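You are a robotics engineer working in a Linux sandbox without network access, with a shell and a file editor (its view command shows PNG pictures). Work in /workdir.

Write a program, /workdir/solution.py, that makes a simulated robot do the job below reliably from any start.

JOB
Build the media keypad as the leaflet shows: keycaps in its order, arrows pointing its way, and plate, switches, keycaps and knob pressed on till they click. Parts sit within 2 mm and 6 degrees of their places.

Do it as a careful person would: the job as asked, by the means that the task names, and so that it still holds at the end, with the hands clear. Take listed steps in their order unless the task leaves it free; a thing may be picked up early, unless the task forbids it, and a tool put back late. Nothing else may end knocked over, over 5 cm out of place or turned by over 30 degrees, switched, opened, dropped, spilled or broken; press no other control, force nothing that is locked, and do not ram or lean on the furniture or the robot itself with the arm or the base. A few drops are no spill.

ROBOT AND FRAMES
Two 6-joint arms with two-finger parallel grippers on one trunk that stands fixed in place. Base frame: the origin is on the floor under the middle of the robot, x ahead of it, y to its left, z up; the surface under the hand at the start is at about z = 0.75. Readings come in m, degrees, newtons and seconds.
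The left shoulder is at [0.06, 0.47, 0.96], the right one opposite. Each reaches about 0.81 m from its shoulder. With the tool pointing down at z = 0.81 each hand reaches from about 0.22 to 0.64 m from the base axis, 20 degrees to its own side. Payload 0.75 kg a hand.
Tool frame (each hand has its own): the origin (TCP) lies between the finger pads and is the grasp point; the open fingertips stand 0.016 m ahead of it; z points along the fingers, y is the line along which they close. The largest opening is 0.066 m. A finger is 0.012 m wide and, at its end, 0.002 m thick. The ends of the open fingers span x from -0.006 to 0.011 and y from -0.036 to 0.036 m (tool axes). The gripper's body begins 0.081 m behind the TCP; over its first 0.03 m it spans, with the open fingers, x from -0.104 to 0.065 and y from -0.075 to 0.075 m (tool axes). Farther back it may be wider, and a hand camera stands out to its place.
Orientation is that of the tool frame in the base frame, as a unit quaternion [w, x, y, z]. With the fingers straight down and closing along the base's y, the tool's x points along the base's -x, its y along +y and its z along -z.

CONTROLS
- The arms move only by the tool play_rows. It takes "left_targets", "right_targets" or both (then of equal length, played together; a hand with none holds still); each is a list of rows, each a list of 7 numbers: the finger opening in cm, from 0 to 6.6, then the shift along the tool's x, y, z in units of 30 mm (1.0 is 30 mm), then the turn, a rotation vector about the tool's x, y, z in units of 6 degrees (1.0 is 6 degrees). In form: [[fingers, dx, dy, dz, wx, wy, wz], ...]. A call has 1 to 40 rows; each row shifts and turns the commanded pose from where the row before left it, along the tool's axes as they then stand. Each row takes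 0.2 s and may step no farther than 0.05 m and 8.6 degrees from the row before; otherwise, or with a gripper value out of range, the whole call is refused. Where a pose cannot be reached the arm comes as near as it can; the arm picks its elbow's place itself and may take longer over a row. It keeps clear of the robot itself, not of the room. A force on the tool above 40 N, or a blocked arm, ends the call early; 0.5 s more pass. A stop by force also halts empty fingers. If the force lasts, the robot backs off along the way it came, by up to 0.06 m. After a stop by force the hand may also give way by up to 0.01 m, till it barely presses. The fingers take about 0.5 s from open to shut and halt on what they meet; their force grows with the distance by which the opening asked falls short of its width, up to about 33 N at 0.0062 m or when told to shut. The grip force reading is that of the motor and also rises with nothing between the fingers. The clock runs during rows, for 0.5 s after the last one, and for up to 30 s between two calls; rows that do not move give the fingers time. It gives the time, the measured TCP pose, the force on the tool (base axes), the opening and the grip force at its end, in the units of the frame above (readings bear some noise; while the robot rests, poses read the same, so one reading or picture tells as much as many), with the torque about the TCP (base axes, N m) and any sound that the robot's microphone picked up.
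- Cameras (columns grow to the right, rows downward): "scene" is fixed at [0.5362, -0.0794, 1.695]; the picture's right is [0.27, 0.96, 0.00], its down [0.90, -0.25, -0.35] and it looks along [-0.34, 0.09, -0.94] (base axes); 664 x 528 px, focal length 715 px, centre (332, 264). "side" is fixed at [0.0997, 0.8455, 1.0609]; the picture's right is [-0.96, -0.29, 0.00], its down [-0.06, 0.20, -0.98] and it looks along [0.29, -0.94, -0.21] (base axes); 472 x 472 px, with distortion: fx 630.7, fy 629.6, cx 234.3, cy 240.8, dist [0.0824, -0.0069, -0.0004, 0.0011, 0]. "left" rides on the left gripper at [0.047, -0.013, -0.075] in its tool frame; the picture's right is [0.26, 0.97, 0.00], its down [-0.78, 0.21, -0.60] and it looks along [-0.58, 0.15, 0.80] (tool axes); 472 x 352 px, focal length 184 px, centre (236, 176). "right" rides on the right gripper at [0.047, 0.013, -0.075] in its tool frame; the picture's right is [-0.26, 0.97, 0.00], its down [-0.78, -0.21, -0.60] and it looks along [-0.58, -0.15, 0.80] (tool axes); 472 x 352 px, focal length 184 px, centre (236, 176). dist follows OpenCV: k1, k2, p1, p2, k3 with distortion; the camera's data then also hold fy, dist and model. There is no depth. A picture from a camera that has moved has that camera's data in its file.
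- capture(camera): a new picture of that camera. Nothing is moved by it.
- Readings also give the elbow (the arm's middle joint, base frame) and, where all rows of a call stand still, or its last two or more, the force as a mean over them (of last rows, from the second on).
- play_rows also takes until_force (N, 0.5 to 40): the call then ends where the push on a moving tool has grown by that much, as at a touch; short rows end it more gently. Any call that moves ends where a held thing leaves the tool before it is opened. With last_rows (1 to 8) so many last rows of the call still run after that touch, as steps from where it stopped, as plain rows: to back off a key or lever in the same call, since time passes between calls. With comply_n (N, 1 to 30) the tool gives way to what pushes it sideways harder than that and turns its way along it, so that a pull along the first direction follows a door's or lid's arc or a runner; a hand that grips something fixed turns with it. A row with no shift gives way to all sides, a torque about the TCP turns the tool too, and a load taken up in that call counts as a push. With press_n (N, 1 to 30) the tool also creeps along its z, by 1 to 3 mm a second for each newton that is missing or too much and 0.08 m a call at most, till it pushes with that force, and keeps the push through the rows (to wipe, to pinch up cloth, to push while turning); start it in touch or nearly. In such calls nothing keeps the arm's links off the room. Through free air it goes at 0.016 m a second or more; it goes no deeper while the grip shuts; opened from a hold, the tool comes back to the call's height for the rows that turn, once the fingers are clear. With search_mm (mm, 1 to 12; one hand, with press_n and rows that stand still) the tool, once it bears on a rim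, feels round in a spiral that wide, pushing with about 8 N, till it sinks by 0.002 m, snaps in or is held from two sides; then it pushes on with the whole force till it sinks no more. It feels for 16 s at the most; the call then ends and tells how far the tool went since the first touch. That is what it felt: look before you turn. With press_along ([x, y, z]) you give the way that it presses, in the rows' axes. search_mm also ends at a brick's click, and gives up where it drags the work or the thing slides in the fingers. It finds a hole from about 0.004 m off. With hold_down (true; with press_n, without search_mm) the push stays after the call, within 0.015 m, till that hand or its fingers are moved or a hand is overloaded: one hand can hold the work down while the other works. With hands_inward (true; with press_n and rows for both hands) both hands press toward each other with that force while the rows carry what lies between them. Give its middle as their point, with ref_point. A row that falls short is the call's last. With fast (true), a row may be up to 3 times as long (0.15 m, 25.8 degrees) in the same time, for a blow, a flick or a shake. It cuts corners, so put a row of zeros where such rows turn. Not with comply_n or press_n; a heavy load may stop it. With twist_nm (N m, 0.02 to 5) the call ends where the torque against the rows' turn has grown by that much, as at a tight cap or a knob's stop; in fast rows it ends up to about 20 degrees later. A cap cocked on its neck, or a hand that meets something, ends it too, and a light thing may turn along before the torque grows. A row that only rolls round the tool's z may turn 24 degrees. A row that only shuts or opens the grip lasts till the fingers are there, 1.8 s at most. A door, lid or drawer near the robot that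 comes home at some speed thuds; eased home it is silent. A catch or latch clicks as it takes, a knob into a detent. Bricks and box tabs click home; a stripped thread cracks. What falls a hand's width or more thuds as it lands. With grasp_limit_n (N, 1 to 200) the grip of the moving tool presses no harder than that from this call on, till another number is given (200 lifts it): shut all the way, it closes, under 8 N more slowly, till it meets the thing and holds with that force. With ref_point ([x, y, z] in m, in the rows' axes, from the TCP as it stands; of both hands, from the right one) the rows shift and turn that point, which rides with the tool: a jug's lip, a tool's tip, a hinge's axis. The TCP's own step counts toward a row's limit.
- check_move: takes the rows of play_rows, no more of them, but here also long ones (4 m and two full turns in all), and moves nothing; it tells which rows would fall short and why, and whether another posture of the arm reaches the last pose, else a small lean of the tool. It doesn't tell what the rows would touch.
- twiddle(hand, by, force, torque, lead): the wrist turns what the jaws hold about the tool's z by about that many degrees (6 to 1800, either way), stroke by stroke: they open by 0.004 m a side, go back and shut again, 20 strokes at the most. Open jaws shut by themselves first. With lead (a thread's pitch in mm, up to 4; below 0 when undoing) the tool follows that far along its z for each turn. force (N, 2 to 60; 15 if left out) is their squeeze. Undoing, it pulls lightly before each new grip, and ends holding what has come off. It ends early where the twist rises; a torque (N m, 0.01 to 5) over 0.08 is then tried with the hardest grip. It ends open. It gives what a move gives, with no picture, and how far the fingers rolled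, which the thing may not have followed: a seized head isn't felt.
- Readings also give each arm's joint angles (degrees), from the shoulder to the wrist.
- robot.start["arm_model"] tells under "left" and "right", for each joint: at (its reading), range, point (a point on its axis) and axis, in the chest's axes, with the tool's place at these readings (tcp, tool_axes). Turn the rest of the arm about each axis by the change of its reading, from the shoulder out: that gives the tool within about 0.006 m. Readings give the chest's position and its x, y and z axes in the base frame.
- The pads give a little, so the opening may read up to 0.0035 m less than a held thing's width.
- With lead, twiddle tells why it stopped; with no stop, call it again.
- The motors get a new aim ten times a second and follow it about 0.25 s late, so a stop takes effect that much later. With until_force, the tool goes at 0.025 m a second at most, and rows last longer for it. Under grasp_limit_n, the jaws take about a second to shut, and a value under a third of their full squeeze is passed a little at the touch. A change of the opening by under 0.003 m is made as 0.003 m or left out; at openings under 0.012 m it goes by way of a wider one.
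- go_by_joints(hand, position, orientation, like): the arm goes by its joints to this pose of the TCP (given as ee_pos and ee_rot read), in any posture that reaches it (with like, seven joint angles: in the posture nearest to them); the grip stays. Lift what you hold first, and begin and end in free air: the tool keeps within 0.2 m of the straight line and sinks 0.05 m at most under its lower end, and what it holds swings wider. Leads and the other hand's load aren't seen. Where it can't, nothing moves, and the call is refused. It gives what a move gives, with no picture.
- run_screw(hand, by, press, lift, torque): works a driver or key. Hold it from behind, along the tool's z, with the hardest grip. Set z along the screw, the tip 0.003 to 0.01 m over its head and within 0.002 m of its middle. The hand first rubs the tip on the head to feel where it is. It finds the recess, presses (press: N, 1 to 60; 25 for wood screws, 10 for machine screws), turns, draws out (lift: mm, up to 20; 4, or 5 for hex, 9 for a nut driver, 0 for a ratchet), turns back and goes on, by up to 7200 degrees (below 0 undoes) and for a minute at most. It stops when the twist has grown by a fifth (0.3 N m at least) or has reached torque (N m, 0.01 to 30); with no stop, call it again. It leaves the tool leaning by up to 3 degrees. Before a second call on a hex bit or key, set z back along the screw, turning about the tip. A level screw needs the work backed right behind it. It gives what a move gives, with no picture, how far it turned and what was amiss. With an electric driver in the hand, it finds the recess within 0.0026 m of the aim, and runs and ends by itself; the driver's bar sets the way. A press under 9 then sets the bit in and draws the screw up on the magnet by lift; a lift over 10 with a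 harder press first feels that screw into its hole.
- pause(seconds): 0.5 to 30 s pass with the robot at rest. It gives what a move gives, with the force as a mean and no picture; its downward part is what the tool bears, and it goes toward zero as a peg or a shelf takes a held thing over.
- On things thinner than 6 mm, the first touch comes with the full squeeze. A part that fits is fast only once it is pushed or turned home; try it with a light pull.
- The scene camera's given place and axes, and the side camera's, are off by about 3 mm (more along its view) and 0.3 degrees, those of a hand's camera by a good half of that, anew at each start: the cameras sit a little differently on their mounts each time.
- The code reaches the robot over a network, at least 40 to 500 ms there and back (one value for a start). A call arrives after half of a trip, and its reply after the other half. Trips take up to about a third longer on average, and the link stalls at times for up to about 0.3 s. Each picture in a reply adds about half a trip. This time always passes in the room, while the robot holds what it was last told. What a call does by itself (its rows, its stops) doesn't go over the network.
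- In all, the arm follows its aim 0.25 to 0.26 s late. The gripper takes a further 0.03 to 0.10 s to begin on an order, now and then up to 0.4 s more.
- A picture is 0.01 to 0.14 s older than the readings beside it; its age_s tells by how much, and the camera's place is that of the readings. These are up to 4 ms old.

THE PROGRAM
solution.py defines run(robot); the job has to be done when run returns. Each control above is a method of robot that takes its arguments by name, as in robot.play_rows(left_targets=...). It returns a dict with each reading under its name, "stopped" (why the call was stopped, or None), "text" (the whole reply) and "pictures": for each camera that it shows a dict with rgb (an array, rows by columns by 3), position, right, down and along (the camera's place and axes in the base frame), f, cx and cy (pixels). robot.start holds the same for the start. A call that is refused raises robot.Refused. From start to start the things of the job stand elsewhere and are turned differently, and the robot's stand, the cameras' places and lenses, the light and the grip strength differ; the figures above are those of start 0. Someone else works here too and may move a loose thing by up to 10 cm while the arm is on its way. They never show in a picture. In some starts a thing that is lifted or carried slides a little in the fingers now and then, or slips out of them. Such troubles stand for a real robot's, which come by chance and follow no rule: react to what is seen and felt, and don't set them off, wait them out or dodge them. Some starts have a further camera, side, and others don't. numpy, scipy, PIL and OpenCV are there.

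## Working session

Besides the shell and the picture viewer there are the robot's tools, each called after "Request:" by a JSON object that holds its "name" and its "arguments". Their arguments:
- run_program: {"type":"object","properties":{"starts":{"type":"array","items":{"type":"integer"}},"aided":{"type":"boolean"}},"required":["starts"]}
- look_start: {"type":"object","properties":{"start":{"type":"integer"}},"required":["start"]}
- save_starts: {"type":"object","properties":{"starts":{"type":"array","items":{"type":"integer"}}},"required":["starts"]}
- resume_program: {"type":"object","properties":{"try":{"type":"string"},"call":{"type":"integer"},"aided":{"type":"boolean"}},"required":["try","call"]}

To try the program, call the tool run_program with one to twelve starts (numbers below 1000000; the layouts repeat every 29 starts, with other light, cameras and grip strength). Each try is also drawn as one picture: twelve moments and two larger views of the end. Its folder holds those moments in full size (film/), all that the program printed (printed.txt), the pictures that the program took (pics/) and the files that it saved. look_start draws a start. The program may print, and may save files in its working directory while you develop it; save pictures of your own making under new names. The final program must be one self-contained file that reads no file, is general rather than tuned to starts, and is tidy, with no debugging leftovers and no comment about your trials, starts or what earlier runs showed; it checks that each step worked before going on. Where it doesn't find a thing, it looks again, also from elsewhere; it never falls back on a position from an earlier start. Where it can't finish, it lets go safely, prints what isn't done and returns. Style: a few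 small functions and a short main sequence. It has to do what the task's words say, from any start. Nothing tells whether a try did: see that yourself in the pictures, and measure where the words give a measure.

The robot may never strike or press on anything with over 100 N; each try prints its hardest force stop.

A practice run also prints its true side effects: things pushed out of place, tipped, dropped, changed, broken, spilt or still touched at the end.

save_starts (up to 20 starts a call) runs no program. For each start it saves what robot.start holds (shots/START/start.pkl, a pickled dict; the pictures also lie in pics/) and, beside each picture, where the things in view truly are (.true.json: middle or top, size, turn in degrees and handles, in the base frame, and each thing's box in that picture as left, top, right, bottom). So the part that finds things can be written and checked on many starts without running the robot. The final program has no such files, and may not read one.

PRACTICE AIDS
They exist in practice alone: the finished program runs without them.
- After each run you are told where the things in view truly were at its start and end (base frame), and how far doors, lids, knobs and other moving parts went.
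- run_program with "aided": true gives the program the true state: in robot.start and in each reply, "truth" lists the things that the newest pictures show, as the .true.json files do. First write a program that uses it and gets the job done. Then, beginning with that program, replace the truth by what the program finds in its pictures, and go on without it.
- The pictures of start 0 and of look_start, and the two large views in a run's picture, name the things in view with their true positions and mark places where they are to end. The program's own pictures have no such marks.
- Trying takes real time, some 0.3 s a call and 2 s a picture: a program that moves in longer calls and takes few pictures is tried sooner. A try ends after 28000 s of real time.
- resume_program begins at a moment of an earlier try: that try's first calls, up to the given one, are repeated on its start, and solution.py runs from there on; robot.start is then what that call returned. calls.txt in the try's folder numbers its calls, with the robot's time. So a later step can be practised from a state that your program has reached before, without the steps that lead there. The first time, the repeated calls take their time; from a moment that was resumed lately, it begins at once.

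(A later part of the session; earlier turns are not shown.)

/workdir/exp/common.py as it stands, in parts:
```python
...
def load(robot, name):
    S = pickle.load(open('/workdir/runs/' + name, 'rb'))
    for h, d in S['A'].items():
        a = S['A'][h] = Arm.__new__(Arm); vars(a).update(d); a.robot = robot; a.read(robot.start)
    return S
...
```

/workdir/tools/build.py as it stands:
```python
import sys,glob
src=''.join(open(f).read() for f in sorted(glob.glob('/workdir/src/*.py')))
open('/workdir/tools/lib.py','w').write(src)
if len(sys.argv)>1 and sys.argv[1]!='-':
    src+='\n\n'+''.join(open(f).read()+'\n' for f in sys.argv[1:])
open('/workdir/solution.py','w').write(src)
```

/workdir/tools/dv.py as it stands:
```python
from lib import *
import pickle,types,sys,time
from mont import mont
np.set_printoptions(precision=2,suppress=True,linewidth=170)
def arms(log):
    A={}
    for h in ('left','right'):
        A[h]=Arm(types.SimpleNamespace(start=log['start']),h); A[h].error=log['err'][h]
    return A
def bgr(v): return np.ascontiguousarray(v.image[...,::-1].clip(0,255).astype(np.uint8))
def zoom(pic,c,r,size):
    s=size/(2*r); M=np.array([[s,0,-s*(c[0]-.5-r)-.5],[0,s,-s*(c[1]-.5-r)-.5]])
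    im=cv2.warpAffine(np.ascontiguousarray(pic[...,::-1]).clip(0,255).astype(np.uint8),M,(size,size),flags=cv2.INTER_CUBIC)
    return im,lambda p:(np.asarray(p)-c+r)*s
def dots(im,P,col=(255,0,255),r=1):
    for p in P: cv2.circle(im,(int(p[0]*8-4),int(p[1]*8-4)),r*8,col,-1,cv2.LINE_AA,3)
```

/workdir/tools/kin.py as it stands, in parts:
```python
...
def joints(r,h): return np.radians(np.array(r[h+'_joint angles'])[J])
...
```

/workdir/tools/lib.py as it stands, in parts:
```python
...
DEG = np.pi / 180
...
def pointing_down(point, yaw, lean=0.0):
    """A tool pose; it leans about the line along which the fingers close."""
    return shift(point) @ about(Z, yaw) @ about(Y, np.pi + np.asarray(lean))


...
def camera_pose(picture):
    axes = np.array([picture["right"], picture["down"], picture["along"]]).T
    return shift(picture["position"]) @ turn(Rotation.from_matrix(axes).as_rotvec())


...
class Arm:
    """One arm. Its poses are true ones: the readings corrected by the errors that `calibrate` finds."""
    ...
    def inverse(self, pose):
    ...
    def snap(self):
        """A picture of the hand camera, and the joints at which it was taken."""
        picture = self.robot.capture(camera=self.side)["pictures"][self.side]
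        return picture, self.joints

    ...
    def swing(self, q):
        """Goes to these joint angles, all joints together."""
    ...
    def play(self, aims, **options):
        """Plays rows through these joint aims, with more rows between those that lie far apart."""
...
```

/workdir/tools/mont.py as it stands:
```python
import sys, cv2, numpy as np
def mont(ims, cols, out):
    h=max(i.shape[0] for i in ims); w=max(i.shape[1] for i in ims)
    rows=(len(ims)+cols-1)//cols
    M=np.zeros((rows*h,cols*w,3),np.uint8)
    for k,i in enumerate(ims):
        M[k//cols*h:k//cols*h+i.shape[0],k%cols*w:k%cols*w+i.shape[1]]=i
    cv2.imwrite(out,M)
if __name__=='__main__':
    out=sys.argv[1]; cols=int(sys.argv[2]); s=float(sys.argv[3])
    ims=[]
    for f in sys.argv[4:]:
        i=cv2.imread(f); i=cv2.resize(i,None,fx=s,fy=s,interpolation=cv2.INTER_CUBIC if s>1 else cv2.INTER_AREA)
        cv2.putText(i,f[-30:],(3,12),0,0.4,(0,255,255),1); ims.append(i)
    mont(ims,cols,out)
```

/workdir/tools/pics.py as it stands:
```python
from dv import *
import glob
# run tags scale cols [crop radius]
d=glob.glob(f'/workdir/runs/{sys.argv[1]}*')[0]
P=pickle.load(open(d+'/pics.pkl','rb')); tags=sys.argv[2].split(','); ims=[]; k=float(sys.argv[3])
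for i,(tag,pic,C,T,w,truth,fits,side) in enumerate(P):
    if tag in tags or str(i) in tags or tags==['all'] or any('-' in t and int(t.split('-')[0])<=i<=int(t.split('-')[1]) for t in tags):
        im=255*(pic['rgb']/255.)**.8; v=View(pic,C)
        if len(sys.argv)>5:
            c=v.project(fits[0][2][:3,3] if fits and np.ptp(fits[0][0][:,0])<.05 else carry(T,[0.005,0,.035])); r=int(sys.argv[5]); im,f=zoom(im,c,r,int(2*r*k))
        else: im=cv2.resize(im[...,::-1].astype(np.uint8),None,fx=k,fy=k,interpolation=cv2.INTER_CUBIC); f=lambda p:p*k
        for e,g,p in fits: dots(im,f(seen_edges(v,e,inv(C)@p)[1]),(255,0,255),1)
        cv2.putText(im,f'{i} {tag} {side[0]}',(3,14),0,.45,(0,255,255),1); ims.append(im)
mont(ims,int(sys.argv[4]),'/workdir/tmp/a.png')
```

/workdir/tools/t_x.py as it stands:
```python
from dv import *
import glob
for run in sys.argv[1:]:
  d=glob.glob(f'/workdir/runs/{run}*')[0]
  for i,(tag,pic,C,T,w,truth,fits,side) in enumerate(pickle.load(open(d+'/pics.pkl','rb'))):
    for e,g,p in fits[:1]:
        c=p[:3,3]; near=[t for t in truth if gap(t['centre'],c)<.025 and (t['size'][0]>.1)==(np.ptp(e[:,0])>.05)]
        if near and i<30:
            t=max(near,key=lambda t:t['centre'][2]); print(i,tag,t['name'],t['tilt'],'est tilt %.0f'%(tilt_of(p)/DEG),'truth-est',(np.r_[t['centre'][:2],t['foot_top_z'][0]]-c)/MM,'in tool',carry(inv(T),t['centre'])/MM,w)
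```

```bash
cd /workdir && sed -n '/fit_small/,$p' runs/029_start8/out.txt | head -110
```

```text
 > fit_small #102 t117  switch -54.100
  > inspect #102 t117  Thing(None [412.  42. 767.])
   pic8 white  0.88 T2 | switch 0.68 T0 | switch 0.67 T1 | switch 0.59 T14 | switch 0.59 T12
  < Thing(white keycap [410.  41. 765.] T2) True
  > inspect #106 t122  Thing(None [408. 106. 767.])
   pic10 switch 0.75 T0 | switch 0.74 T0 | switch 0.57 T1 | switch 0.57 T1 | switch 0.57 T1
  < Thing(switch [407. 104. 768.] T0) True
  > choose_grasp #110 t127  Thing(switch [407. 104. 768.] T0)
  < choose_grasp left [-3.5 0.0 23.0 -180.0 0.0 0.0] True
  > pick_up #110 t127  left Thing(switch [407. 104. 768.] T0)
   pick_up pic11 q0.45 [-1.0 0.3 0.1 -0.3 0.0 -0.4]
   settle 2 [0.5 -0.5 -0.5 0.1 0.1 -0.1]
   slide [-0.3 -0.5 -0.0 0.1 -0.2 0.2] F [ 1.2 -1.3  3.6]
   settle 0 [-0.3 -0.5 -0.0 0.1 -0.2 0.2]
   width 0.0145
   measure_held pic12 q0.57 [-0.2 -0.2 -0.1 0.3 -0.8 0.2]
  < pick_up [4.3 0.2 22.8 -179.8 0.5 1.7]
  > insert #121 t141  switch -54.100
   measure_held pic13 q0.52 [0.1 0.1 0.8 0.2 2.0 -0.2]
   insert pic13 q0.62 [-0.2 -0.1 0.4 -0.0 -0.1 -0.4]
   > lower #124 t147 left 5
    settle 2 [0.6 -0.1 0.0 0.1 0.4 0.1]
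    slide [0.2 0.0 -0.1 0.0 0.3 -0.0] F [ 1.4 -0.3  3.8]
    slide [-0.2 -0.1 -2.3 -0.1 0.2 -0.1] F [0.7 1.4 8.3]
   < lower 1.337
   !! 129 ['heard: snap'] None [3.3, -4.5, 6.8]
   push 14 [0.6 0.4 1.0 0.1 0.0 -0.0] F [ 3.3 -4.5  6.8]
   push 0 [0.3 1.6 0.5 -0.2 -0.0 0.1] F [-2.8  4.6 -5. ]
 > fit_small #132 t156  switch -35.050
  > inspect #132 t156  Thing(None [ 361. -121.  767.])
   pic15 switch 0.79 T0 | switch 0.79 T0 | switch 0.62 T1 | switch 0.62 T0 | switch 0.62 T1
  < Thing(switch [ 359. -122.  770.] T0) True
  > choose_grasp #137 t166  Thing(switch [ 359. -122.  770.] T0)
  < choose_grasp right [-0.0 -3.5 20.5 127.3 127.3 -0.0] False
  > pick_up #137 t166  right Thing(switch [ 359. -122.  770.] T0)
   pick_up pic16 q0.50 [0.1 0.2 -0.0 0.1 -0.1 0.5]
   settle 2 [-0.2 -0.3 -0.2 0.0 0.0 0.0]
   slide [-0.1 -1.9 -0.4 0.3 0.0 0.1] F [-0.6 -0.2  3.3]
   settle 2 [1.0 -2.6 0.7 0.4 0.2 0.3]
   width 0.0145
   measure_held pic17 q0.57 [0.1 1.1 -0.1 2.8 0.3 0.0]
  < pick_up [3.6 0.2 19.5 -126.3 -125.9 3.1]
  > set_down #150 t179  right switch
   settle 1 [-0.5 0.4 -0.4 0.2 -0.1 -0.1]
   slide [0.4 -0.1 -1.5 0.1 -0.2 -0.1] F [-4.  -7.1  6.8]
  > inspect #156 t188  Thing(switch [315.  22. 768.])
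   pic19 switch 0.79 T0 | switch 0.79 T0 | switch 0.63 T0 | switch 0.63 T0 | switch 0.63 T0
  < Thing(switch [316.  24. 768.] T0) True
  > choose_grasp #161 t199  Thing(switch [316.  24. 768.] T0)
  < choose_grasp left [-3.5 0.0 23.0 -180.0 0.0 0.0] True
  > pick_up #161 t199  left Thing(switch [316.  24. 768.] T0)
   pick_up pic20 q0.49 [-0.3 -0.0 -0.0 0.1 0.1 0.1]
   settle 3 [0.7 -0.2 -0.9 0.1 0.1 0.2]
   slide [-0.1 1.2 1.0 -0.1 -0.1 -0.3] F [ 1.  -0.9  3.1]
   settle 2 [1.4 -0.2 -0.0 0.2 0.3 0.3]
   width 0.0141
   measure_held pic21 q0.52 [-0.6 -0.2 -0.5 0.2 0.3 0.2]
  < pick_up [1.5 0.2 24.2 -180.0 0.7 -0.9]
  > insert #175 t213  switch -35.050
   measure_held pic22 q0.56 [0.6 0.1 1.0 -0.1 -0.1 -0.3]
   insert pic22 q0.66 [-0.1 0.5 0.1 -0.2 0.1 -0.7]
   > lower #178 t216 left 5
    settle 3 [-0.3 0.4 -0.4 -0.0 -0.1 -0.2]
    slide [0.3 -1.1 -1.1 0.2 0.0 -0.4] F [0.7 1.  8.8]
    slide [0.2 -1.2 -5.0 0.3 0.1 -0.2] F [-2.2  3.1 17. ]
   < lower 4.026
   measure_held pic23 q0.55 [0.3 0.1 0.7 0.2 0.4 0.2]
   insert pic23 q0.67 [-0.1 0.3 -0.3 -0.1 0.0 0.2]
   > lower #185 t222 left 5
    settle 5 [-0.0 -1.1 -0.9 0.1 0.0 -0.3]
    slide [0.6 0.2 0.9 0.1 0.0 0.1] F [-1.4  1.1  3.2]
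    slide [-0.1 -0.2 -2.2 -0.0 -0.1 -0.2] F [-6.4  9.1  9.3]
   < lower 1.224
   !! 193 ['heard: snap'] None [2.3, -2.9, 5.9]
   push 14 [0.4 0.5 0.6 -0.1 -0.2 -0.0] F [ 2.3 -2.9  5.9]
   push 0 [0.3 0.4 0.5 -0.1 -0.1 -0.0] F [ 0.7  0.2 -3.2]
 > fit_small #196 t233  switch -16.000
  > inspect #196 t233  Thing(None [442. -49. 756.])
  < Thing(None [442. -49. 756.]) False
  > inspect #199 t240  Thing(None [325. 125. 767.])
   pic26 switch 0.77 T0 | switch 0.76 T0 | switch 0.60 T0 | switch 0.60 T0 | switch 0.60 T0
  < Thing(switch [323. 122. 769.] T0) True
  > choose_grasp #204 t250  Thing(switch [323. 122. 769.] T0)
  < choose_grasp left [3.5 0.0 23.0 0.0 180.0 0.0] True
  > pick_up #204 t250  left Thing(switch [323. 122. 769.] T0)
   pick_up pic27 q0.51 [-0.1 0.0 -0.1 -0.3 -0.1 -0.6]
   settle 3 [0.1 -0.1 -0.2 0.1 -0.1 0.3]
   slide [1.1 1.4 1.4 -0.2 0.1 0.2] F [-0.3  1.5  3.2]
   settle 1 [0.5 0.5 -0.3 -0.1 0.3 0.0]
   width 0.0136
   measure_held pic28 q0.40 [-0.2 -0.1 0.7 -0.1 2.4 0.2]
  < pick_up [4.2 -0.1 23.0 -0.3 -177.7 -0.0]
  > insert #217 t264  switch -16.000
   measure_held pic29 q0.55 [0.2 0.1 -0.3 -0.2 -0.2 0.3]
   insert pic29 q0.60 [-0.1 -0.4 0.2 0.1 0.3 -0.2]
   > lower #220 t270 left 5
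    settle 5 [0.6 0.2 -0.5 0.1 0.0 -0.3]
    slide [-0.3 0.2 -1.9 -0.1 -0.1 -0.0] F [ 0.2  1.2 11.3]
    slide [-0.4 0.4 -5.8 -0.1 -0.1 -0.0] F [-1.4  1.5 20.7]
   < lower 4.792
   measure_held pic30 q0.48 [0.4 0.0 -0.1 -0.2 -1.1 0.4]
   insert pic30 q0.59 [0.3 0.5 -0.4 0.1 0.0 0.1]
   > lower #229 t277 left 5
    settle 4 [-0.5 -0.0 -0.7 -0.2 -0.1 -0.1]
    slide [0.4 1.4 -2.5 -0.5 0.1 0.2] F [-4.6  3.7  7.5]
    slide [0.4 1.6 -6.3 -0.6 0.2 0.2] F [-3.8  4.  19.7]
   < lower 5.312
   measure_held pic31 q0.44 [0.1 0.0 -0.1 0.2 -0.4 -0.5]
   insert pic31 q0.57 [-0.0 -0.3 -0.3 0.1 0.0 -0.1]
   > lower #237 t284 left 5
```

```bash
cd /workdir/tools && python3 pics.py 029_start16 6-17 3 4 55
```

```text
(no output)
```

View /workdir/tmp/a.png

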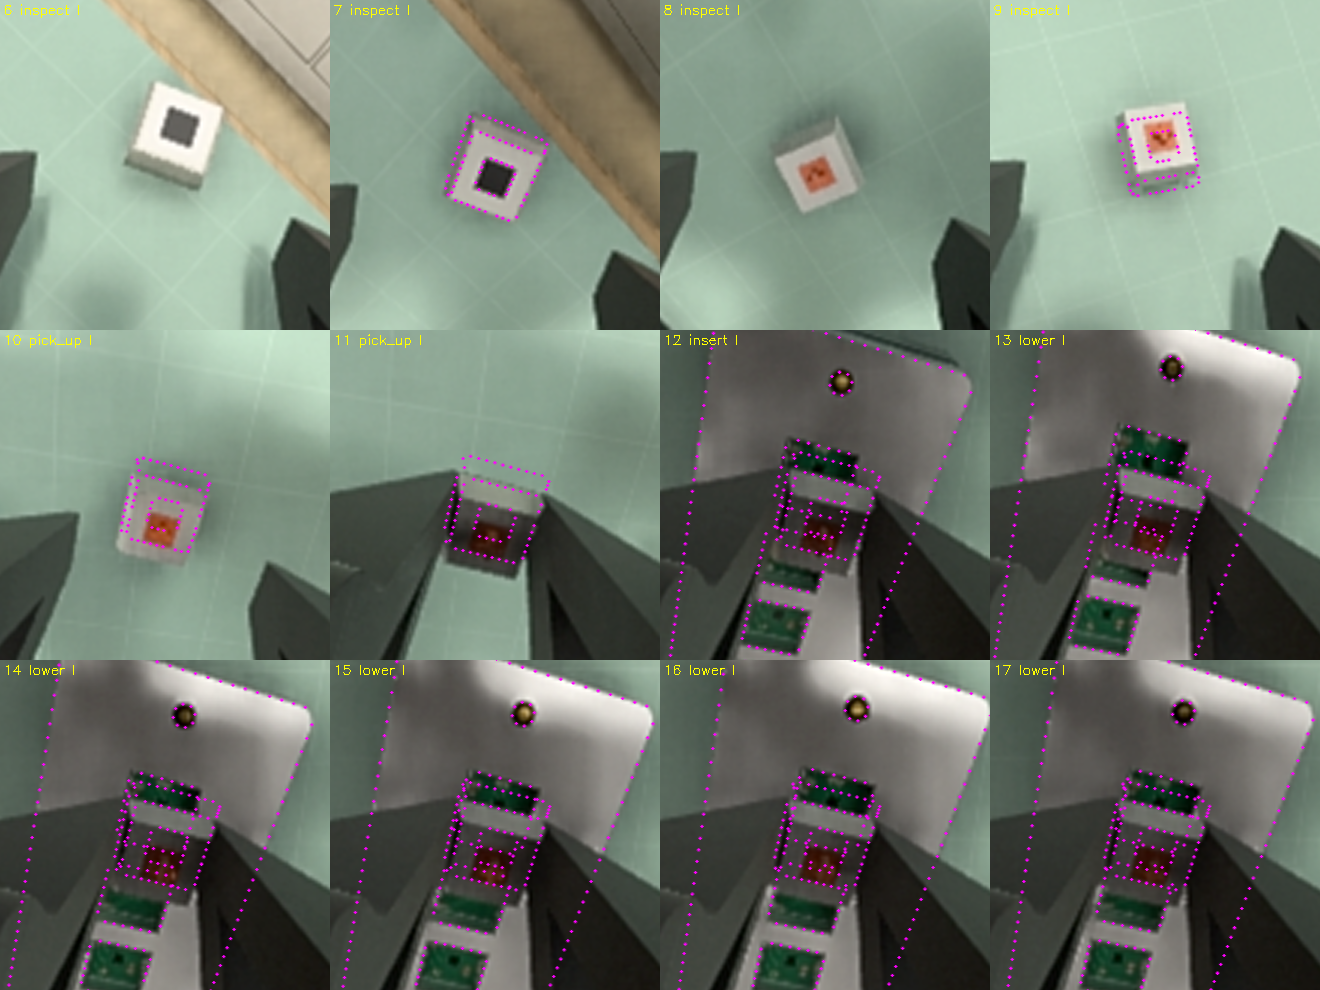

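```bash
cd /workdir && cat runs/029_start19/out.txt | tail -75; cd tools; python3 t_x.py 029_start19; python3 pics.py 029_start19 6-17 3 4 55
```

```text
 > calibrate #3 t4 right 
 < calibrate 0.576 
 > calibrate #24 t36 left 
 < calibrate 0.627 
 > place_case #44 t60 
 > fit_circuit_board #44 t60 
  > move_big #44 t60  circuit board case 5.800
   > measure_big #44 t60  case
    measure_big pic0 q0.86 [0.0 -0.7 0.8 -0.0 0.3 -0.1]
   > measure_big #46 t65  circuit board
    measure_big pic1 q0.76 [0.1 0.6 0.3 0.0 0.0 0.0]
   settle 1 [0.5 0.0 -1.2 0.1 0.1 0.3]
   width 0.0387
   move_big pic2 q0.57 [0.0 0.5 -0.2 0.1 0.1 -0.1]
   > lower #55 t85 left 5.800
    settle 5 [-2.1 0.3 2.3 -0.0 -0.1 -0.4]
    slide [-0.7 0.4 2.1 -0.0 -0.1 0.1] F [-8.6  7.3  2.8]
    slide [-0.3 -0.0 -0.8 -0.0 -0.1 -0.2] F [-9.9  7.9  5. ]
   < lower -0.249
 > fit_plate #64 t96 
  > move_big #64 t96  plate circuit board 3.500
   > measure_big #64 t96  circuit board
    measure_big pic3 q0.68 [0.3 -0.1 -0.7 -0.0 -0.1 0.2]
   > measure_big #66 t98  plate
    measure_big pic4 q0.76 [-0.1 1.6 0.4 -0.0 0.0 0.1]
   settle 3 [0.1 -0.1 0.0 0.1 -0.1 -0.2]
   width 0.0454
   move_big pic5 q0.77 [-0.5 -0.2 0.2 0.1 0.2 -0.4]
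   > lower #77 t119 left 3.500
    settle 3 [0.5 0.4 0.3 -0.0 0.1 0.2]
    slide [-0.0 0.4 -1.2 -0.0 -0.1 -0.3] F [ 0.4 -0.7  5.3]
    slide [-0.0 0.2 -3.6 -0.1 0.1 -0.3] F [-3.5  2.4  7.4]
   < lower 2.625
   move_big pic6 q0.76 [0.1 0.1 0.0 0.1 -2.2 0.2]
   > lower #84 t127 left 3.500
    settle 3 [0.3 -0.5 0.0 0.2 0.2 -0.2]
    slide [0.0 0.1 0.1 0.2 0.2 0.2] F [ 0.9 -0.8  2.3]
    slide [0.1 -0.0 -2.0 -0.1 -0.0 0.0] F [-9.8  8.1  4.1]
   < lower 1.014
  > press_on #91 t136 left 0.028 12 20 26 31 35 39 44 50 56
   settle 5 [-0.9 0.8 1.4 -0.1 -0.3 0.1]
   slide [-0.3 -0.0 -1.9 -0.1 0.2 0.1] F [-6.2  4.7  5.7]
   push 12 [-0.0 0.0 0.1 0.2 0.2 -0.0] F [ 7.6 -6.   9.6]
   push 20 [-0.6 0.7 0.5 0.1 -0.1 0.2] F [-2.1  1.6 14.8]
   !! 102 ['heard: snap'] None [2.1, -2.7, 20.1]
   push 26 [-0.4 0.5 1.1 0.2 0.1 0.2] F [ 2.1 -2.7 20.1]
   push 0 [-1.1 2.1 1.1 -0.3 -0.2 -0.1] F [-2.4  2.3 -1.2]
 > fit_small #104 t152  switch -54.100
  > inspect #104 t152  Thing(None [355. 126. 767.])
   pic8 white  1.05 T0 | white  1.05 T0 | white  0.88 T0 | white  0.88 T0 | white  0.88 T0
  < Thing(white keycap [357. 128. 765.] T0) True
  > inspect #108 t157  Thing(None [441.  46. 767.])
   pic10 switch 0.71 T1 | switch 0.71 T1 | switch 0.71 T1 | switch 0.67 T0 | switch 0.66 T0
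  < Thing(switch [442.  47. 772.] T1) True
  > choose_grasp #112 t165  Thing(switch [442.  47. 772.] T1)
  < choose_grasp left [3.5 0.0 23.0 0.0 180.0 0.0] True
  > pick_up #112 t165  left Thing(switch [442.  47. 772.] T1)
   pick_up pic11 q0.45 [-0.9 0.2 0.0 0.5 0.3 0.8]
   settle 4 [0.7 0.6 0.4 -0.1 0.0 -0.4]
   slide [-1.2 0.6 -2.4 0.1 -0.2 -0.3] F [-7.1  8.7  2.5]
   settle 1 [-0.1 0.6 -1.3 -0.0 0.1 0.1]
   width 0.0026
   TROUBLE the switch is not in the left hand as it should be
 end #124 t183 cpu 7 pics 12
0 measure_big keypad case 0 est tilt 0 truth-est [-1.32 -1.31 -0.84] in tool [-31.77   0.42  39.42] 0.0621
1 measure_big keypad circuit board 0 est tilt 0 truth-est [-3.28 -1.13 -0.35] in tool [-35.4   -8.88  47.65] 0.0621
2 measure_big keypad circuit board 1 est tilt 1 truth-est [-0.97 -1.27 -1.7 ] in tool [4.26 1.29 3.74] 0.0387
3 measure_big keypad circuit board 0 est tilt 0 truth-est [-1.37 -1.69 -0.39] in tool [-34.     0.54  43.26] 0.0618
4 measure_big switch plate 0 est tilt 0 truth-est [-4.05 -1.17 -0.42] in tool [-35.25  -5.63  49.22] 0.0618
5 measure_big switch plate 1 est tilt 0 truth-est [-0.87 -2.23 -1.59] in tool [ 5.42  1.21 14.34] 0.0454
6 lower switch plate 3 est tilt 2 truth-est [-1.26 -1.53 -4.54] in tool [ 4.61  1.65 14.24] 0.0454
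8 inspect keycap 0 est tilt 0 truth-est [-2.07 -1.52  0.17] in tool [ 8.64  0.11 49.13] 0.0454
10 inspect key switch 0 est tilt 1 truth-est [-1.31 -0.49 -4.22] in tool [10.58  1.29 55.94] 0.0454
11 pick_up key switch 0 est tilt 1 truth-est [-0.98 -1.35 -4.21] in tool [ 0.6  -2.93 42.99] 0.0333
```

View /workdir/tmp/a.png

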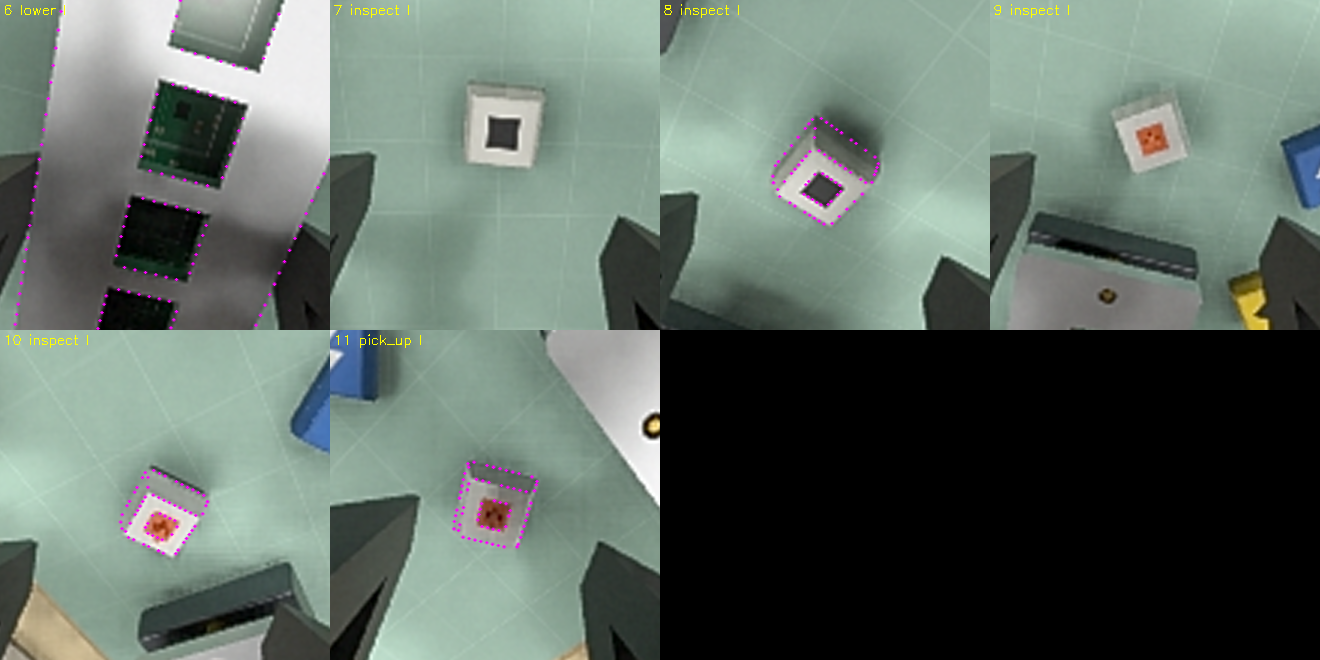

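```bash
cd /workdir/tools && cat > t_mv.py <<'E'
from dv import *
import glob
d=glob.glob(f'/workdir/runs/{sys.argv[1]}*')[0]
M=pickle.load(open(d+'/moves.pkl','rb'))
a,b=map(int,sys.argv[2].split('-'))
f=lambda v:' '.join('%5.2f'%x for x in v/DEG)
for side,n,tag,touch,before,aim0,q,aim,after,lead,F,w in M:
    if a<=n<=b: print(side[0],n,tag[:6].ljust(6),'T' if touch else ' ','want',f(q-before),'| miss',f(after-q),'| lag',f(aim-after))
E
python3 t_mv.py 029_start8 110-260
```

```text
l 112 pick_u   want  0.24  1.55 -0.14 -0.08 -1.34  0.29 | miss -0.00  0.12  0.07 -0.09 -0.06  0.12 | lag  0.29 -0.35 -0.93  0.17 -0.07 -0.08
l 115 pick_u   want -0.02  0.50  0.86 -0.51 -1.81  0.55 | miss  0.01  0.16 -0.07  0.38 -0.10 -0.41 | lag -0.05 -0.44 -0.00 -0.29 -0.00  0.39
l 116 pick_u   want -0.01  0.06  0.11 -0.38 -0.15  0.41 | miss  0.01 -0.05 -0.00  0.38  0.04 -0.27 | lag -0.03 -0.61 -0.04 -0.48 -0.10  0.45
l 117 pick_u   want -0.01  0.05  0.00 -0.38 -0.04  0.27 | miss  0.02 -0.04 -0.02  0.14  0.17 -0.14 | lag -0.03 -0.64 -0.44 -0.54 -0.20  0.46
l 118 pick_u T want -0.02  1.34  0.19 -0.14 -1.64  0.14 | miss  0.04 -0.04  0.07 -0.16  0.08  0.37 | lag -0.06 -0.33 -0.11 -0.31 -0.15  0.02
l 120 pick_u T want  0.00 -3.11 -0.70  0.01  3.81 -0.01 | miss  0.03  0.12  0.26 -0.01 -0.13  0.06 | lag -0.00 -1.84 -1.15 -0.19  0.21 -0.08
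l 123 insert T want -0.25  1.53  1.31  0.14 -2.71 -0.45 | miss -0.01 -0.16 -0.21  0.17  0.32  0.02 | lag -0.23 -0.20  0.17 -0.11 -0.39 -0.37
l 125 lower    want  1.13  1.06 -0.16 -2.72 -0.18  3.11 | miss -0.14 -0.28 -0.02  0.06 -0.03 -0.19 | lag  0.42 -0.09 -0.87 -0.53 -0.05  0.58
l 126 lower    want  0.14  0.28  0.02 -0.06  0.03  0.19 | miss  0.16 -0.01  0.02 -0.64  0.01  0.73 | lag  0.20 -0.22 -0.37  0.26  0.02 -0.24
l 127 lower  T want -0.16  0.66  0.12  0.63 -0.80 -0.70 | miss  0.13  0.00 -0.03 -0.42  0.10  0.42 | lag -0.37 -0.22 -0.01  0.47 -0.16 -0.77
l 128 lower  T want -0.13  0.59  0.15  0.40 -0.81 -0.40 | miss  0.11 -0.26 -0.20 -0.18  0.60  0.11 | lag -0.35  0.04  0.17  0.23 -0.66 -0.46
l 132 lower  T want -0.11 -3.02 -0.71  0.43  3.30 -0.33 | miss  0.11 -0.27 -0.04 -0.18 -0.08 -0.01 | lag -0.35 -1.45 -0.84  0.24  0.16 -0.34
r 139 pick_u   want  0.23  0.41  0.74  0.02 -1.31  0.79 | miss  0.09 -0.05 -0.12  0.14  0.25 -0.30 | lag  0.31 -0.35  0.12 -0.12 -0.40  0.50
r 142 pick_u   want -0.12  1.17  0.47  0.03 -1.85 -0.39 | miss -0.18  0.23 -0.54  0.00  0.42  0.18 | lag -0.17 -0.60  0.59  0.03 -0.69 -0.43
r 143 pick_u   want  0.18 -0.00  0.58 -0.00 -0.69 -0.18 | miss -0.03 -0.07  0.33  0.13 -0.13 -0.35 | lag  0.38 -1.09  0.12 -0.13 -0.36  0.01
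r 144 pick_u   want  0.03  0.07 -0.33 -0.13  0.13  0.35 | miss -0.04 -0.08  0.09  0.04 -0.02 -0.06 | lag  0.18 -0.63 -1.09 -0.14  0.12  0.40
r 145 pick_u T want  0.05  1.46  0.12 -0.03 -1.58  0.05 | miss -0.01 -0.20  0.30  0.07  0.15  0.08 | lag  0.24 -0.28 -0.14 -0.11 -0.57  0.16
r 146 pick_u   want  0.01  0.20 -0.30 -0.07 -0.15 -0.08 | miss -0.01 -0.12 -0.15 -0.09 -0.23  0.08 | lag  0.11 -0.37 -0.89  0.00 -0.19 -0.19
r 147 pick_u   want  0.01  0.12  0.15  0.09  0.23 -0.08 | miss  0.04 -0.07  0.30  0.31  0.19  0.14 | lag  0.03 -0.36 -0.01 -0.22 -0.09 -0.26
r 149 pick_u T want -0.02 -3.36 -0.71 -0.05  4.08  0.06 | miss  0.03  0.06  0.15 -0.08 -0.24  0.02 | lag -0.02 -1.86 -1.12  0.02  0.25  0.26
r 152 set_do   want  0.12  2.28 -0.42 -0.07 -1.85 -0.34 | miss  0.11  0.04  0.11 -0.02  0.15  0.13 | lag  0.26 -0.44 -1.08 -0.07 -0.46 -0.29
r 153 set_do   want -0.11  0.34 -0.03  0.01 -0.62 -0.13 | miss  0.10 -0.04 -0.00 -0.20 -0.09  0.07 | lag -0.36 -0.38 -0.62  0.21 -0.29 -0.29
r 154 set_do T want -0.10  0.43  0.07  0.20 -0.36 -0.06 | miss  0.02 -0.39  0.49 -0.09 -0.30 -0.06 | lag -0.36 -0.01 -0.55  0.19 -0.03 -0.09
r 156 set_do T want  0.11 -3.35 -0.26 -0.20  3.44  0.05 | miss  0.03  0.46 -0.30  0.16  0.33 -0.05 | lag  0.28 -2.26 -0.73 -0.28 -0.31  0.24
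l 163 pick_u   want -0.01  1.26 -0.09  0.19 -1.70 -0.24 | miss  0.02 -0.29  0.28 -0.04 -0.13 -0.08 | lag -0.03  0.07 -1.12  0.09  0.07 -0.26
l 166 pick_u   want -0.06  1.29  0.15  0.19 -1.27 -0.18 | miss -0.01 -0.04  0.51  0.19  0.07 -0.24 | lag -0.13 -0.03 -0.54 -0.11 -0.06 -0.06
l 167 pick_u   want  0.01  0.24 -0.46 -0.19 -0.32  0.24 | miss -0.07  0.16  0.41 -0.07 -0.05 -0.28 | lag  0.11 -0.22 -1.29 -0.43  0.02  0.52
l 168 pick_u   want  0.07 -0.16 -0.41  0.07  0.05  0.28 | miss -0.07  0.22 -0.16 -0.20  0.23  0.13 | lag  0.28 -1.94 -1.04  0.12 -0.17  0.32
l 169 pick_u   want  0.07 -0.22  0.16  0.20 -0.23 -0.13 | miss -0.04 -0.10  0.00 -0.05 -0.07  0.15 | lag  0.25 -1.80 -0.29  0.03  0.07 -0.34
l 170 pick_u T want  0.05  1.32  0.24  0.06 -1.40 -0.15 | miss -0.09  0.02  0.17  0.08 -0.01 -0.38 | lag  0.22 -0.16 -0.46 -0.17  0.05  0.08
l 171 pick_u   want  0.09 -0.02 -0.17 -0.08  0.01  0.38 | miss -0.08  0.21 -0.03 -0.33  0.11  0.34 | lag  0.33 -1.41 -1.09 -0.08 -0.05  0.05
l 172 pick_u   want  0.08 -0.21  0.03  0.33 -0.11 -0.34 | miss -0.06 -0.01  0.03 -0.18 -0.30  0.28 | lag  0.30 -1.83 -0.59  0.18  0.33 -0.59
l 174 pick_u T want  0.00 -2.97 -0.78  0.00  3.75 -0.01 | miss  0.03  0.05  0.16 -0.14 -0.32  0.02 | lag -0.01 -1.89 -1.26 -0.03  0.40 -0.15
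l 177 insert T want  0.14  1.37  1.47  0.22 -2.81  0.37 | miss  0.04 -0.09  0.00 -0.02  0.10  0.28 | lag  0.23 -0.05 -0.29  0.12  0.08 -0.05
l 179 lower    want  0.14  0.47  0.52 -0.16 -1.23  0.43 | miss -0.07 -0.05 -0.00 -0.30  0.19  0.09 | lag  0.34 -0.08 -0.29 -0.16 -0.01  0.13
l 180 lower    want  0.07  0.05  0.00  0.30 -0.19 -0.09 | miss -0.01 -0.12  0.07  0.23  0.40 -0.45 | lag  0.23 -0.42 -0.75 -0.13 -0.31  0.02
l 181 lower    want  0.01  0.12 -0.07 -0.23 -0.40  0.45 | miss  0.01 -0.10  0.06  0.15  0.02 -0.27 | lag  0.04 -0.01 -1.02 -0.46 -0.25  0.44
l 182 lower  T want -0.01  0.75  0.09 -0.16 -0.82  0.28 | miss -0.04 -0.11 -0.12 -0.15  0.06 -0.36 | lag  0.06  0.08 -0.24 -0.24 -0.30  0.66
l 183 lower  T want  0.04  0.69  0.24  0.14 -0.76  0.37 | miss -0.00 -0.72 -0.17 -0.22  0.61 -0.02 | lag  0.15  0.69 -0.12  0.20 -0.86  0.33
l 184 lower  T want  0.00 -1.01 -0.22  0.25  1.50 -0.03 | miss -0.01 -0.51 -0.11  0.28  0.04 -0.49 | lag  0.04 -1.33 -1.00 -0.30  0.04  0.32
l 186 lower    want  0.30  1.23  0.15 -0.88 -0.59  1.22 | miss  0.05 -0.06 -0.14 -0.17  0.04  0.24 | lag  0.26  0.03 -0.15 -0.21 -0.28  0.07
l 187 lower    want -0.05  0.06  0.14  0.17 -0.04 -0.24 | miss  0.08  0.03 -0.17 -0.24  0.12  0.32 | lag -0.18 -0.40 -0.01  0.22 -0.28 -0.77
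l 188 lower    want -0.08 -0.03  0.17  0.24 -0.12 -0.32 | miss  0.06 -0.04  0.10  0.14 -0.08 -0.67 | lag -0.25 -1.20 -0.14  0.04 -0.18 -0.04
l 189 lower    want -0.06  0.04 -0.10 -0.14  0.08  0.67 | miss  0.02 -0.04 -0.30 -0.25  0.08  0.27 | lag -0.15 -0.51 -0.80 -0.05 -0.04 -0.08
l 190 lower    want -0.02  0.04  0.30  0.25 -0.08 -0.27 | miss -0.02 -0.02 -0.21 -0.09  0.17 -0.23 | lag -0.01 -0.49  0.12  0.19 -0.37 -0.23
l 191 lower  T want  0.02  0.67  0.35  0.07 -0.96  0.26 | miss -0.05  0.05  0.17 -0.09 -0.28  0.09 | lag  0.12 -0.05 -0.15  0.19  0.06 -0.03
l 192 lower  T want  0.05  0.54 -0.05  0.07 -0.42 -0.06 | miss -0.05 -0.30 -0.11  0.16  0.39 -0.34 | lag  0.20  0.30 -0.75 -0.05 -0.62  0.07
l 196 lower  T want  0.17 -2.99 -0.76 -0.28  3.72  0.48 | miss -0.16 -0.54 -0.28  0.24  0.23 -0.36 | lag  0.44 -1.30 -0.83 -0.42 -0.16  0.42
l 206 pick_u   want -0.36  1.83 -0.20  0.06 -1.01 -0.23 | miss  0.13 -0.09 -0.05  0.05 -0.23 -0.19 | lag -0.37  0.09 -1.05  0.04  0.01 -0.16
l 209 pick_u   want  0.04  0.98  0.63 -0.49 -1.59  0.89 | miss -0.05  0.02  0.49 -0.03 -0.13 -0.10 | lag  0.16  0.03 -0.48 -0.14  0.02  0.16
l 210 pick_u   want  0.05  0.22 -0.45  0.03 -0.15  0.11 | miss -0.09  0.09  0.16  0.07  0.05 -0.11 | lag  0.22 -0.05 -1.24 -0.03 -0.09  0.22
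l 211 pick_u   want  0.09 -0.09 -0.16 -0.07 -0.05  0.11 | miss -0.11 -0.01 -0.26  0.18  0.17 -0.08 | lag  0.37 -1.73 -0.90 -0.30 -0.20  0.27
l 212 pick_u   want  0.11  0.01  0.26 -0.18 -0.17  0.08 | miss -0.01 -0.07  0.10 -0.04 -0.13  0.27 | lag  0.29 -0.73 -0.33 -0.12  0.06 -0.08
l 213 pick_u T want -0.00  1.54  0.11  0.02 -1.55 -0.27 | miss  0.00  0.05  0.26  0.20 -0.09  0.12 | lag -0.01 -0.06 -0.63 -0.16  0.08 -0.37
l 214 pick_u   want -0.00 -0.05 -0.26 -0.20  0.09 -0.12 | miss  0.06  0.02 -0.11 -0.13  0.40  0.17 | lag -0.07 -1.40 -0.92 -0.01 -0.32 -0.42
l 216 pick_u T want  0.01 -3.56 -0.73  0.04  4.29 -0.06 | miss -0.03 -0.33  0.27 -0.03 -0.10  0.02 | lag  0.06 -1.51 -1.24  0.12  0.18 -0.26
l 219 insert T want  0.20  1.68  1.22 -0.15 -2.71  0.29 | miss -0.12  0.03 -0.38  0.21  0.37  0.17 | lag  0.41 -0.04  0.09 -0.28 -0.37  0.08
l 221 lower    want  0.25  0.41  0.43 -0.51 -0.86  0.69 | miss -0.05  0.07 -0.30  0.12  0.28  0.05 | lag  0.34 -0.08  0.02 -0.19 -0.28  0.20
l 222 lower    want  0.05 -0.07  0.30 -0.12 -0.28 -0.05 | miss -0.07 -0.14 -0.22  0.12  0.40 -0.22 | lag  0.24 -1.41  0.09 -0.26 -0.54 -0.02
l 223 lower    want  0.07  0.14  0.22 -0.12 -0.40  0.22 | miss  0.00 -0.05  0.04 -0.16 -0.23  0.19 | lag  0.22  0.01 -0.06 -0.07 -0.23  0.04
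l 224 lower    want -0.00  0.05 -0.04  0.16  0.23 -0.19 | miss  0.08 -0.06  0.10  0.10  0.00  0.21 | lag -0.09 -0.44 -0.78  0.05  0.07 -0.59
l 225 lower    want -0.08  0.06 -0.10 -0.10 -0.00 -0.21 | miss  0.04  0.02 -0.16  0.11  0.18 -0.32 | lag -0.28 -0.41 -0.81 -0.27 -0.33 -0.23
l 226 lower  T want -0.04  0.62  0.30 -0.16 -0.96  0.39 | miss  0.04 -0.30 -0.01 -0.19  0.21  0.12 | lag -0.16  0.28 -0.03 -0.05 -0.56  0.01
l 227 lower  T want -0.04  0.87  0.12  0.14 -0.90 -0.05 | miss  0.04 -0.83 -0.15 -0.14  0.90  0.06 | lag -0.17  0.82  0.11  0.24 -1.24 -0.34
l 228 lower  T want -0.04 -0.86 -0.23  0.28  1.18 -0.24 | miss  0.02 -0.51 -0.16  0.20  0.14 -0.04 | lag -0.15 -1.33 -0.74 -0.10 -0.06 -0.35
l 230 lower    want -0.51  0.70  0.82  1.11 -1.59 -1.01 | miss  0.06 -0.00 -0.30  0.08  0.23 -0.14 | lag -0.36 -0.01  0.26  0.02 -0.57 -0.26
l 231 lower    want -0.06  0.00  0.30 -0.08 -0.23  0.14 | miss -0.03  0.05 -0.17  0.07  0.05  0.01 | lag -0.18 -0.93  0.28 -0.28 -0.51  0.12
l 232 lower    want  0.03 -0.05  0.17 -0.07 -0.05 -0.01 | miss -0.04 -0.09  0.23  0.07 -0.22 -0.22 | lag  0.12 -1.27 -0.03 -0.27 -0.12  0.09
l 233 lower    want  0.04  0.09 -0.23 -0.07  0.22  0.22 | miss -0.02 -0.19  0.12 -0.16 -0.05 -0.04 | lag  0.14  0.08 -1.02 -0.04  0.13  0.16
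l 234 lower  T want  0.02  0.83  0.02  0.12 -0.73  0.08 | miss  0.02 -0.41  0.01 -0.12 -0.13  0.31 | lag  0.02  0.39 -0.37  0.18 -0.36 -0.22
l 235 lower  T want -0.02  0.98  0.11  0.09 -0.57 -0.27 | miss  0.00 -1.01 -0.01 -0.04  0.33  0.21 | lag -0.08  0.99  0.07  0.09 -0.82 -0.54
l 236 lower  T want -0.00 -0.70 -0.38  0.13  1.76 -0.33 | miss -0.05 -0.54  0.25  0.16 -0.35 -0.42 | lag  0.03 -1.29 -1.21 -0.10  0.46  0.09
l 238 lower    want -0.10  1.19 -0.36  0.48 -0.13 -0.64 | miss  0.06 -0.02  0.10 -0.18 -0.65  0.29 | lag -0.39  0.00 -1.05  0.24  0.17 -0.61
l 239 lower    want -0.06  0.02 -0.10  0.18  0.65 -0.29 | miss  0.05 -0.03 -0.01 -0.21 -0.13  0.29 | lag -0.25 -0.72 -0.98  0.37  0.23 -0.76
l 240 lower  T want -0.05  0.66  0.15  0.19 -0.65 -0.26 | miss -0.06 -0.10  0.27  0.02 -0.30 -0.22 | lag -0.10  0.09 -0.19  0.30  0.07 -0.48
l 241 lower  T want  0.06  0.67 -0.16 -0.04 -0.39  0.25 | miss  0.00 -0.47 -0.00 -0.11  0.41  0.04 | lag  0.18  0.46 -1.00  0.02 -0.64  0.10
l 245 lower  T want  0.02 -2.78 -0.80  0.22  2.97 -0.28 | miss -0.03 -0.52 -0.38  0.26  0.40 -0.46 | lag  0.10 -1.32 -0.63  0.06 -0.24 -0.25
l 251 pick_u   want -0.24  2.08 -0.47 -0.02 -1.25 -0.23 | miss -0.09 -0.01  0.33  0.32 -0.56 -0.30 | lag -0.24 -0.00 -1.34 -0.32  0.33 -0.40
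l 254 pick_u   want -0.08  0.85  0.46  0.42 -1.45 -0.30 | miss  0.07  0.01  0.38  0.26  0.08 -0.16 | lag -0.30 -0.01 -0.30  0.07 -0.07 -0.39
l 255 pick_u   want -0.06  0.23 -0.33 -0.25 -0.37  0.16 | miss  0.09  0.10 -0.33 -0.00  0.42  0.17 | lag -0.27 -0.11 -0.84 -0.24 -0.45 -0.03
l 256 pick_u T want -0.09  1.36  0.56  0.01 -2.11 -0.17 | miss  0.01  0.15 -0.15  0.01  0.19  0.06 | lag -0.25 -0.21  0.04 -0.02 -0.56 -0.53
l 258 pick_u T want -0.00 -3.57 -0.70 -0.01  4.27  0.01 | miss  0.01 -0.17 -0.31  0.00  0.32 -0.09 | lag -0.01 -1.67 -0.70 -0.04 -0.15 -0.09
```

```bash
cd /workdir && ls exp runs/00[3-9]* runs/01[0-2]*21 | head -120; python3 - <<'E'
import pickle
s=pickle.load(open('/workdir/shots/3/start.pkl','rb'))
for k,v in s.items():
    if k not in('pictures','text','arm_model','truth'): print(k,v)
print({k:v for k,v in s['pictures']['left'].items() if k!='rgb'})
E
```

```text
exp:
c1.py
common.py
e1.py
e10.py
e11.py
e2.py
e3.py
e4.py
e5.py
e6.py
e7.py
e8.py
e9.py
trace.py

runs/003_start0:
calls.txt
film
film.png
pics
printed.txt
solution.py

runs/004_start0:
calls.txt
film
film.png
log.pkl
pics
printed.txt
solution.py

runs/005_start0:
calls.txt
film
film.png
log.pkl
pics
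printed.txt
solution.py

runs/005_start11:
calls.txt
film
film.png
log.pkl
pics
printed.txt
solution.py

runs/005_start12:
calls.txt
film
film.png
log.pkl
pics
printed.txt
solution.py

runs/006_start11:
calls.txt
film
film.png
pics
printed.txt
solution.py

runs/007_start11:
calls.txt
film
film.png
log.pkl
pics
printed.txt
solution.py

runs/008_start11:
calls.txt
film
film.png
out.txt
pics
printed.txt
solution.py

runs/009_start0:
calls.txt
film
film.png
log.pkl
out.txt
pics
printed.txt
solution.py

runs/010_start21:
calls.txt
film
film.png
log.pkl
pics
printed.txt
solution.py

runs/011_start21:
calls.txt
film
film.png
out.txt
pics
printed.txt
solution.py

runs/012_start21:
calls.txt
film
film.png
log.pkl
out.txt
stopped None
time 0.0
left_ee_pos [0.3347, 0.2517, 1.0706]
left_ee_rot [-0.008, 0.001, 1.0, 0.006]
left_wrist_force [-0.1, 0.9, -0.1]
left_wrist_torque [0.0, -0.04, -0.01]
left_width 0.066
left_grasp_force 0.1
left_joint angles [38.4, -0.9, 0.0, 89.1, 0.0, 93.0, 38.3]
left_elbow [0.1029, 0.4361, 1.261]
right_ee_pos [0.3423, -0.0841, 1.0405]
right_ee_rot [-0.007, -0.003, 1.0, -0.009]
right_wrist_force [1.1, 0.5, 0.0]
right_wrist_torque [0.0, -0.01, -0.01]
right_width 0.066
right_grasp_force 0.1
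right_joint angles [53.8, 26.0, 0.0, 56.9, 0.1, 98.4, 53.5]
right_elbow [0.1689, -0.3211, 1.2029]
chest position [-0.0, -0.0, 0.96]
chest axes [[1.0, -0.0002, 0.0], [0.0002, 1.0, 0.0], [0.0, 0.0, 1.0]]
{'position': array([0.288 , 0.2384, 1.147 ]), 'right': array([-0.253 ,  0.9673,  0.0151]), 'down': array([0.7847, 0.1961, 0.5879]), 'along': array([ 0.5657,  0.1606, -0.8088]), 'f': 183.9, 'cx': 236.0, 'cy': 176.0, 'age_s': 0.104}
```

```bash
cd /workdir && cat > exp/e12.py <<'E'
import pickle
def run(robot):
    arm = Arm(robot, 'left'); log = []
    arm.swing(arm.inverse(pointing_down([0.38, 0.15, 0.86], 0)))
    def rec(tag, pic=False):
        r = {k: v for k, v in arm.reply.items() if k.startswith('left') or k == 'time'}
        cam = camera_pose(arm.snap()[0]) if pic else None
        log.append((tag, arm.aim.copy(), arm.joints.copy(), r, cam))
    rec('start')
    for i in range(6):
        arm.play([arm.aim]); rec('still', i < 3)
    base = arm.aim.copy()
    for i in range(8):
        arm.play([base + (i % 2) * np.array([0, 0.3, 0, 0, 0, 0]) * DEG]); rec('tiny', i < 3)
    for j in range(6):
        for v in list(np.arange(0.25, 2.1, 0.25)) + list(np.arange(1.75, -1.1, -0.25)) + [0]:
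            arm.play([base + v * DEG * np.eye(6)[j]]); rec('ramp%d' % j)
    rng = np.random.default_rng(0)
    for i in range(60):
        aim = base + rng.normal(size=6) * np.array([0.6, 1.5, 1, 0.8, 0.8, 0.8]) * DEG
        arm.play(np.linspace(arm.aim, aim, 2 if i < 30 else 5)[1:]); rec('rand%d' % (i >= 30), i % 10 == 0)
    pickle.dump(dict(log=log, start={k: v for k, v in robot.start.items()}), open('log.pkl', 'wb'))
E
python3 tools/build.py exp/e12.py
```

```text
(no output)
```

Request:
{"name": "run_program", "arguments": {"starts": [8]}}

```text
start 8: the program ran to its end; ended at 184 s after 213 calls; force stops 0; side effects: none; picture: runs/030_start8/film.png
truly, at the start (base frame, m): keypad case middle [0.306, 0.196, 0.774], turned -162.0 degrees; keypad circuit board middle [0.375, 0.35, 0.779], turned -90.0 degrees; switch plate middle [0.285, 0.351, 0.771], turned -90.0 degrees; key switch middle [0.406, 0.105, 0.768], turned -66.0 degrees; key switch middle [0.237, 0.072, 0.768], turned 155.0 degrees; key switch middle [0.323, 0.123, 0.768], turned -108.0 degrees; key switch middle [0.36, -0.121, 0.768], turned -45.0 degrees; key switch middle [0.43, -0.055, 0.768], turned -45.0 degrees; keycap middle [0.359, 0.053, 0.765], turned 158.0 degrees; keycap middle [0.228, -0.092, 0.765], turned -178.0 degrees; keycap middle [0.37, -0.006, 0.765], turned 89.0 degrees; keycap middle [0.411, 0.042, 0.765], turned 180.0 degrees; keycap middle [0.272, 0.126, 0.765], turned 83.0 degrees; knurled knob middle [0.265, -0.136, 0.769], turned 34.0 degrees; project board middle [0.329, 0.156, 0.759], turned -90.0 degrees; precision screwdriver middle [0.573, -0.121, 0.756], turned -6.0 degrees
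truly, at the end (base frame, m): keypad case middle [0.306, 0.196, 0.774], turned -162.0 degrees; keypad circuit board middle [0.375, 0.35, 0.779], turned -90.0 degrees; switch plate middle [0.285, 0.351, 0.771], turned -90.0 degrees; key switch middle [0.406, 0.105, 0.768], turned -66.0 degrees; key switch middle [0.237, 0.072, 0.768], turned 155.0 degrees; key switch middle [0.323, 0.123, 0.768], turned -108.0 degrees; key switch middle [0.36, -0.121, 0.768], turned -45.0 degrees; key switch middle [0.43, -0.055, 0.768], turned -45.0 degrees; keycap middle [0.359, 0.053, 0.765], turned 158.0 degrees; keycap middle [0.228, -0.092, 0.765], turned -178.0 degrees; keycap middle [0.37, -0.006, 0.765], turned 89.0 degrees; keycap middle [0.411, 0.042, 0.765], turned 180.0 degrees; keycap middle [0.272, 0.126, 0.765], turned 83.0 degrees; knurled knob middle [0.265, -0.136, 0.769], turned 34.0 degrees; project board middle [0.329, 0.156, 0.759], turned -90.0 degrees; leaflet middle [0.568, 0.16, 0.883], turned -90.0 degrees
```

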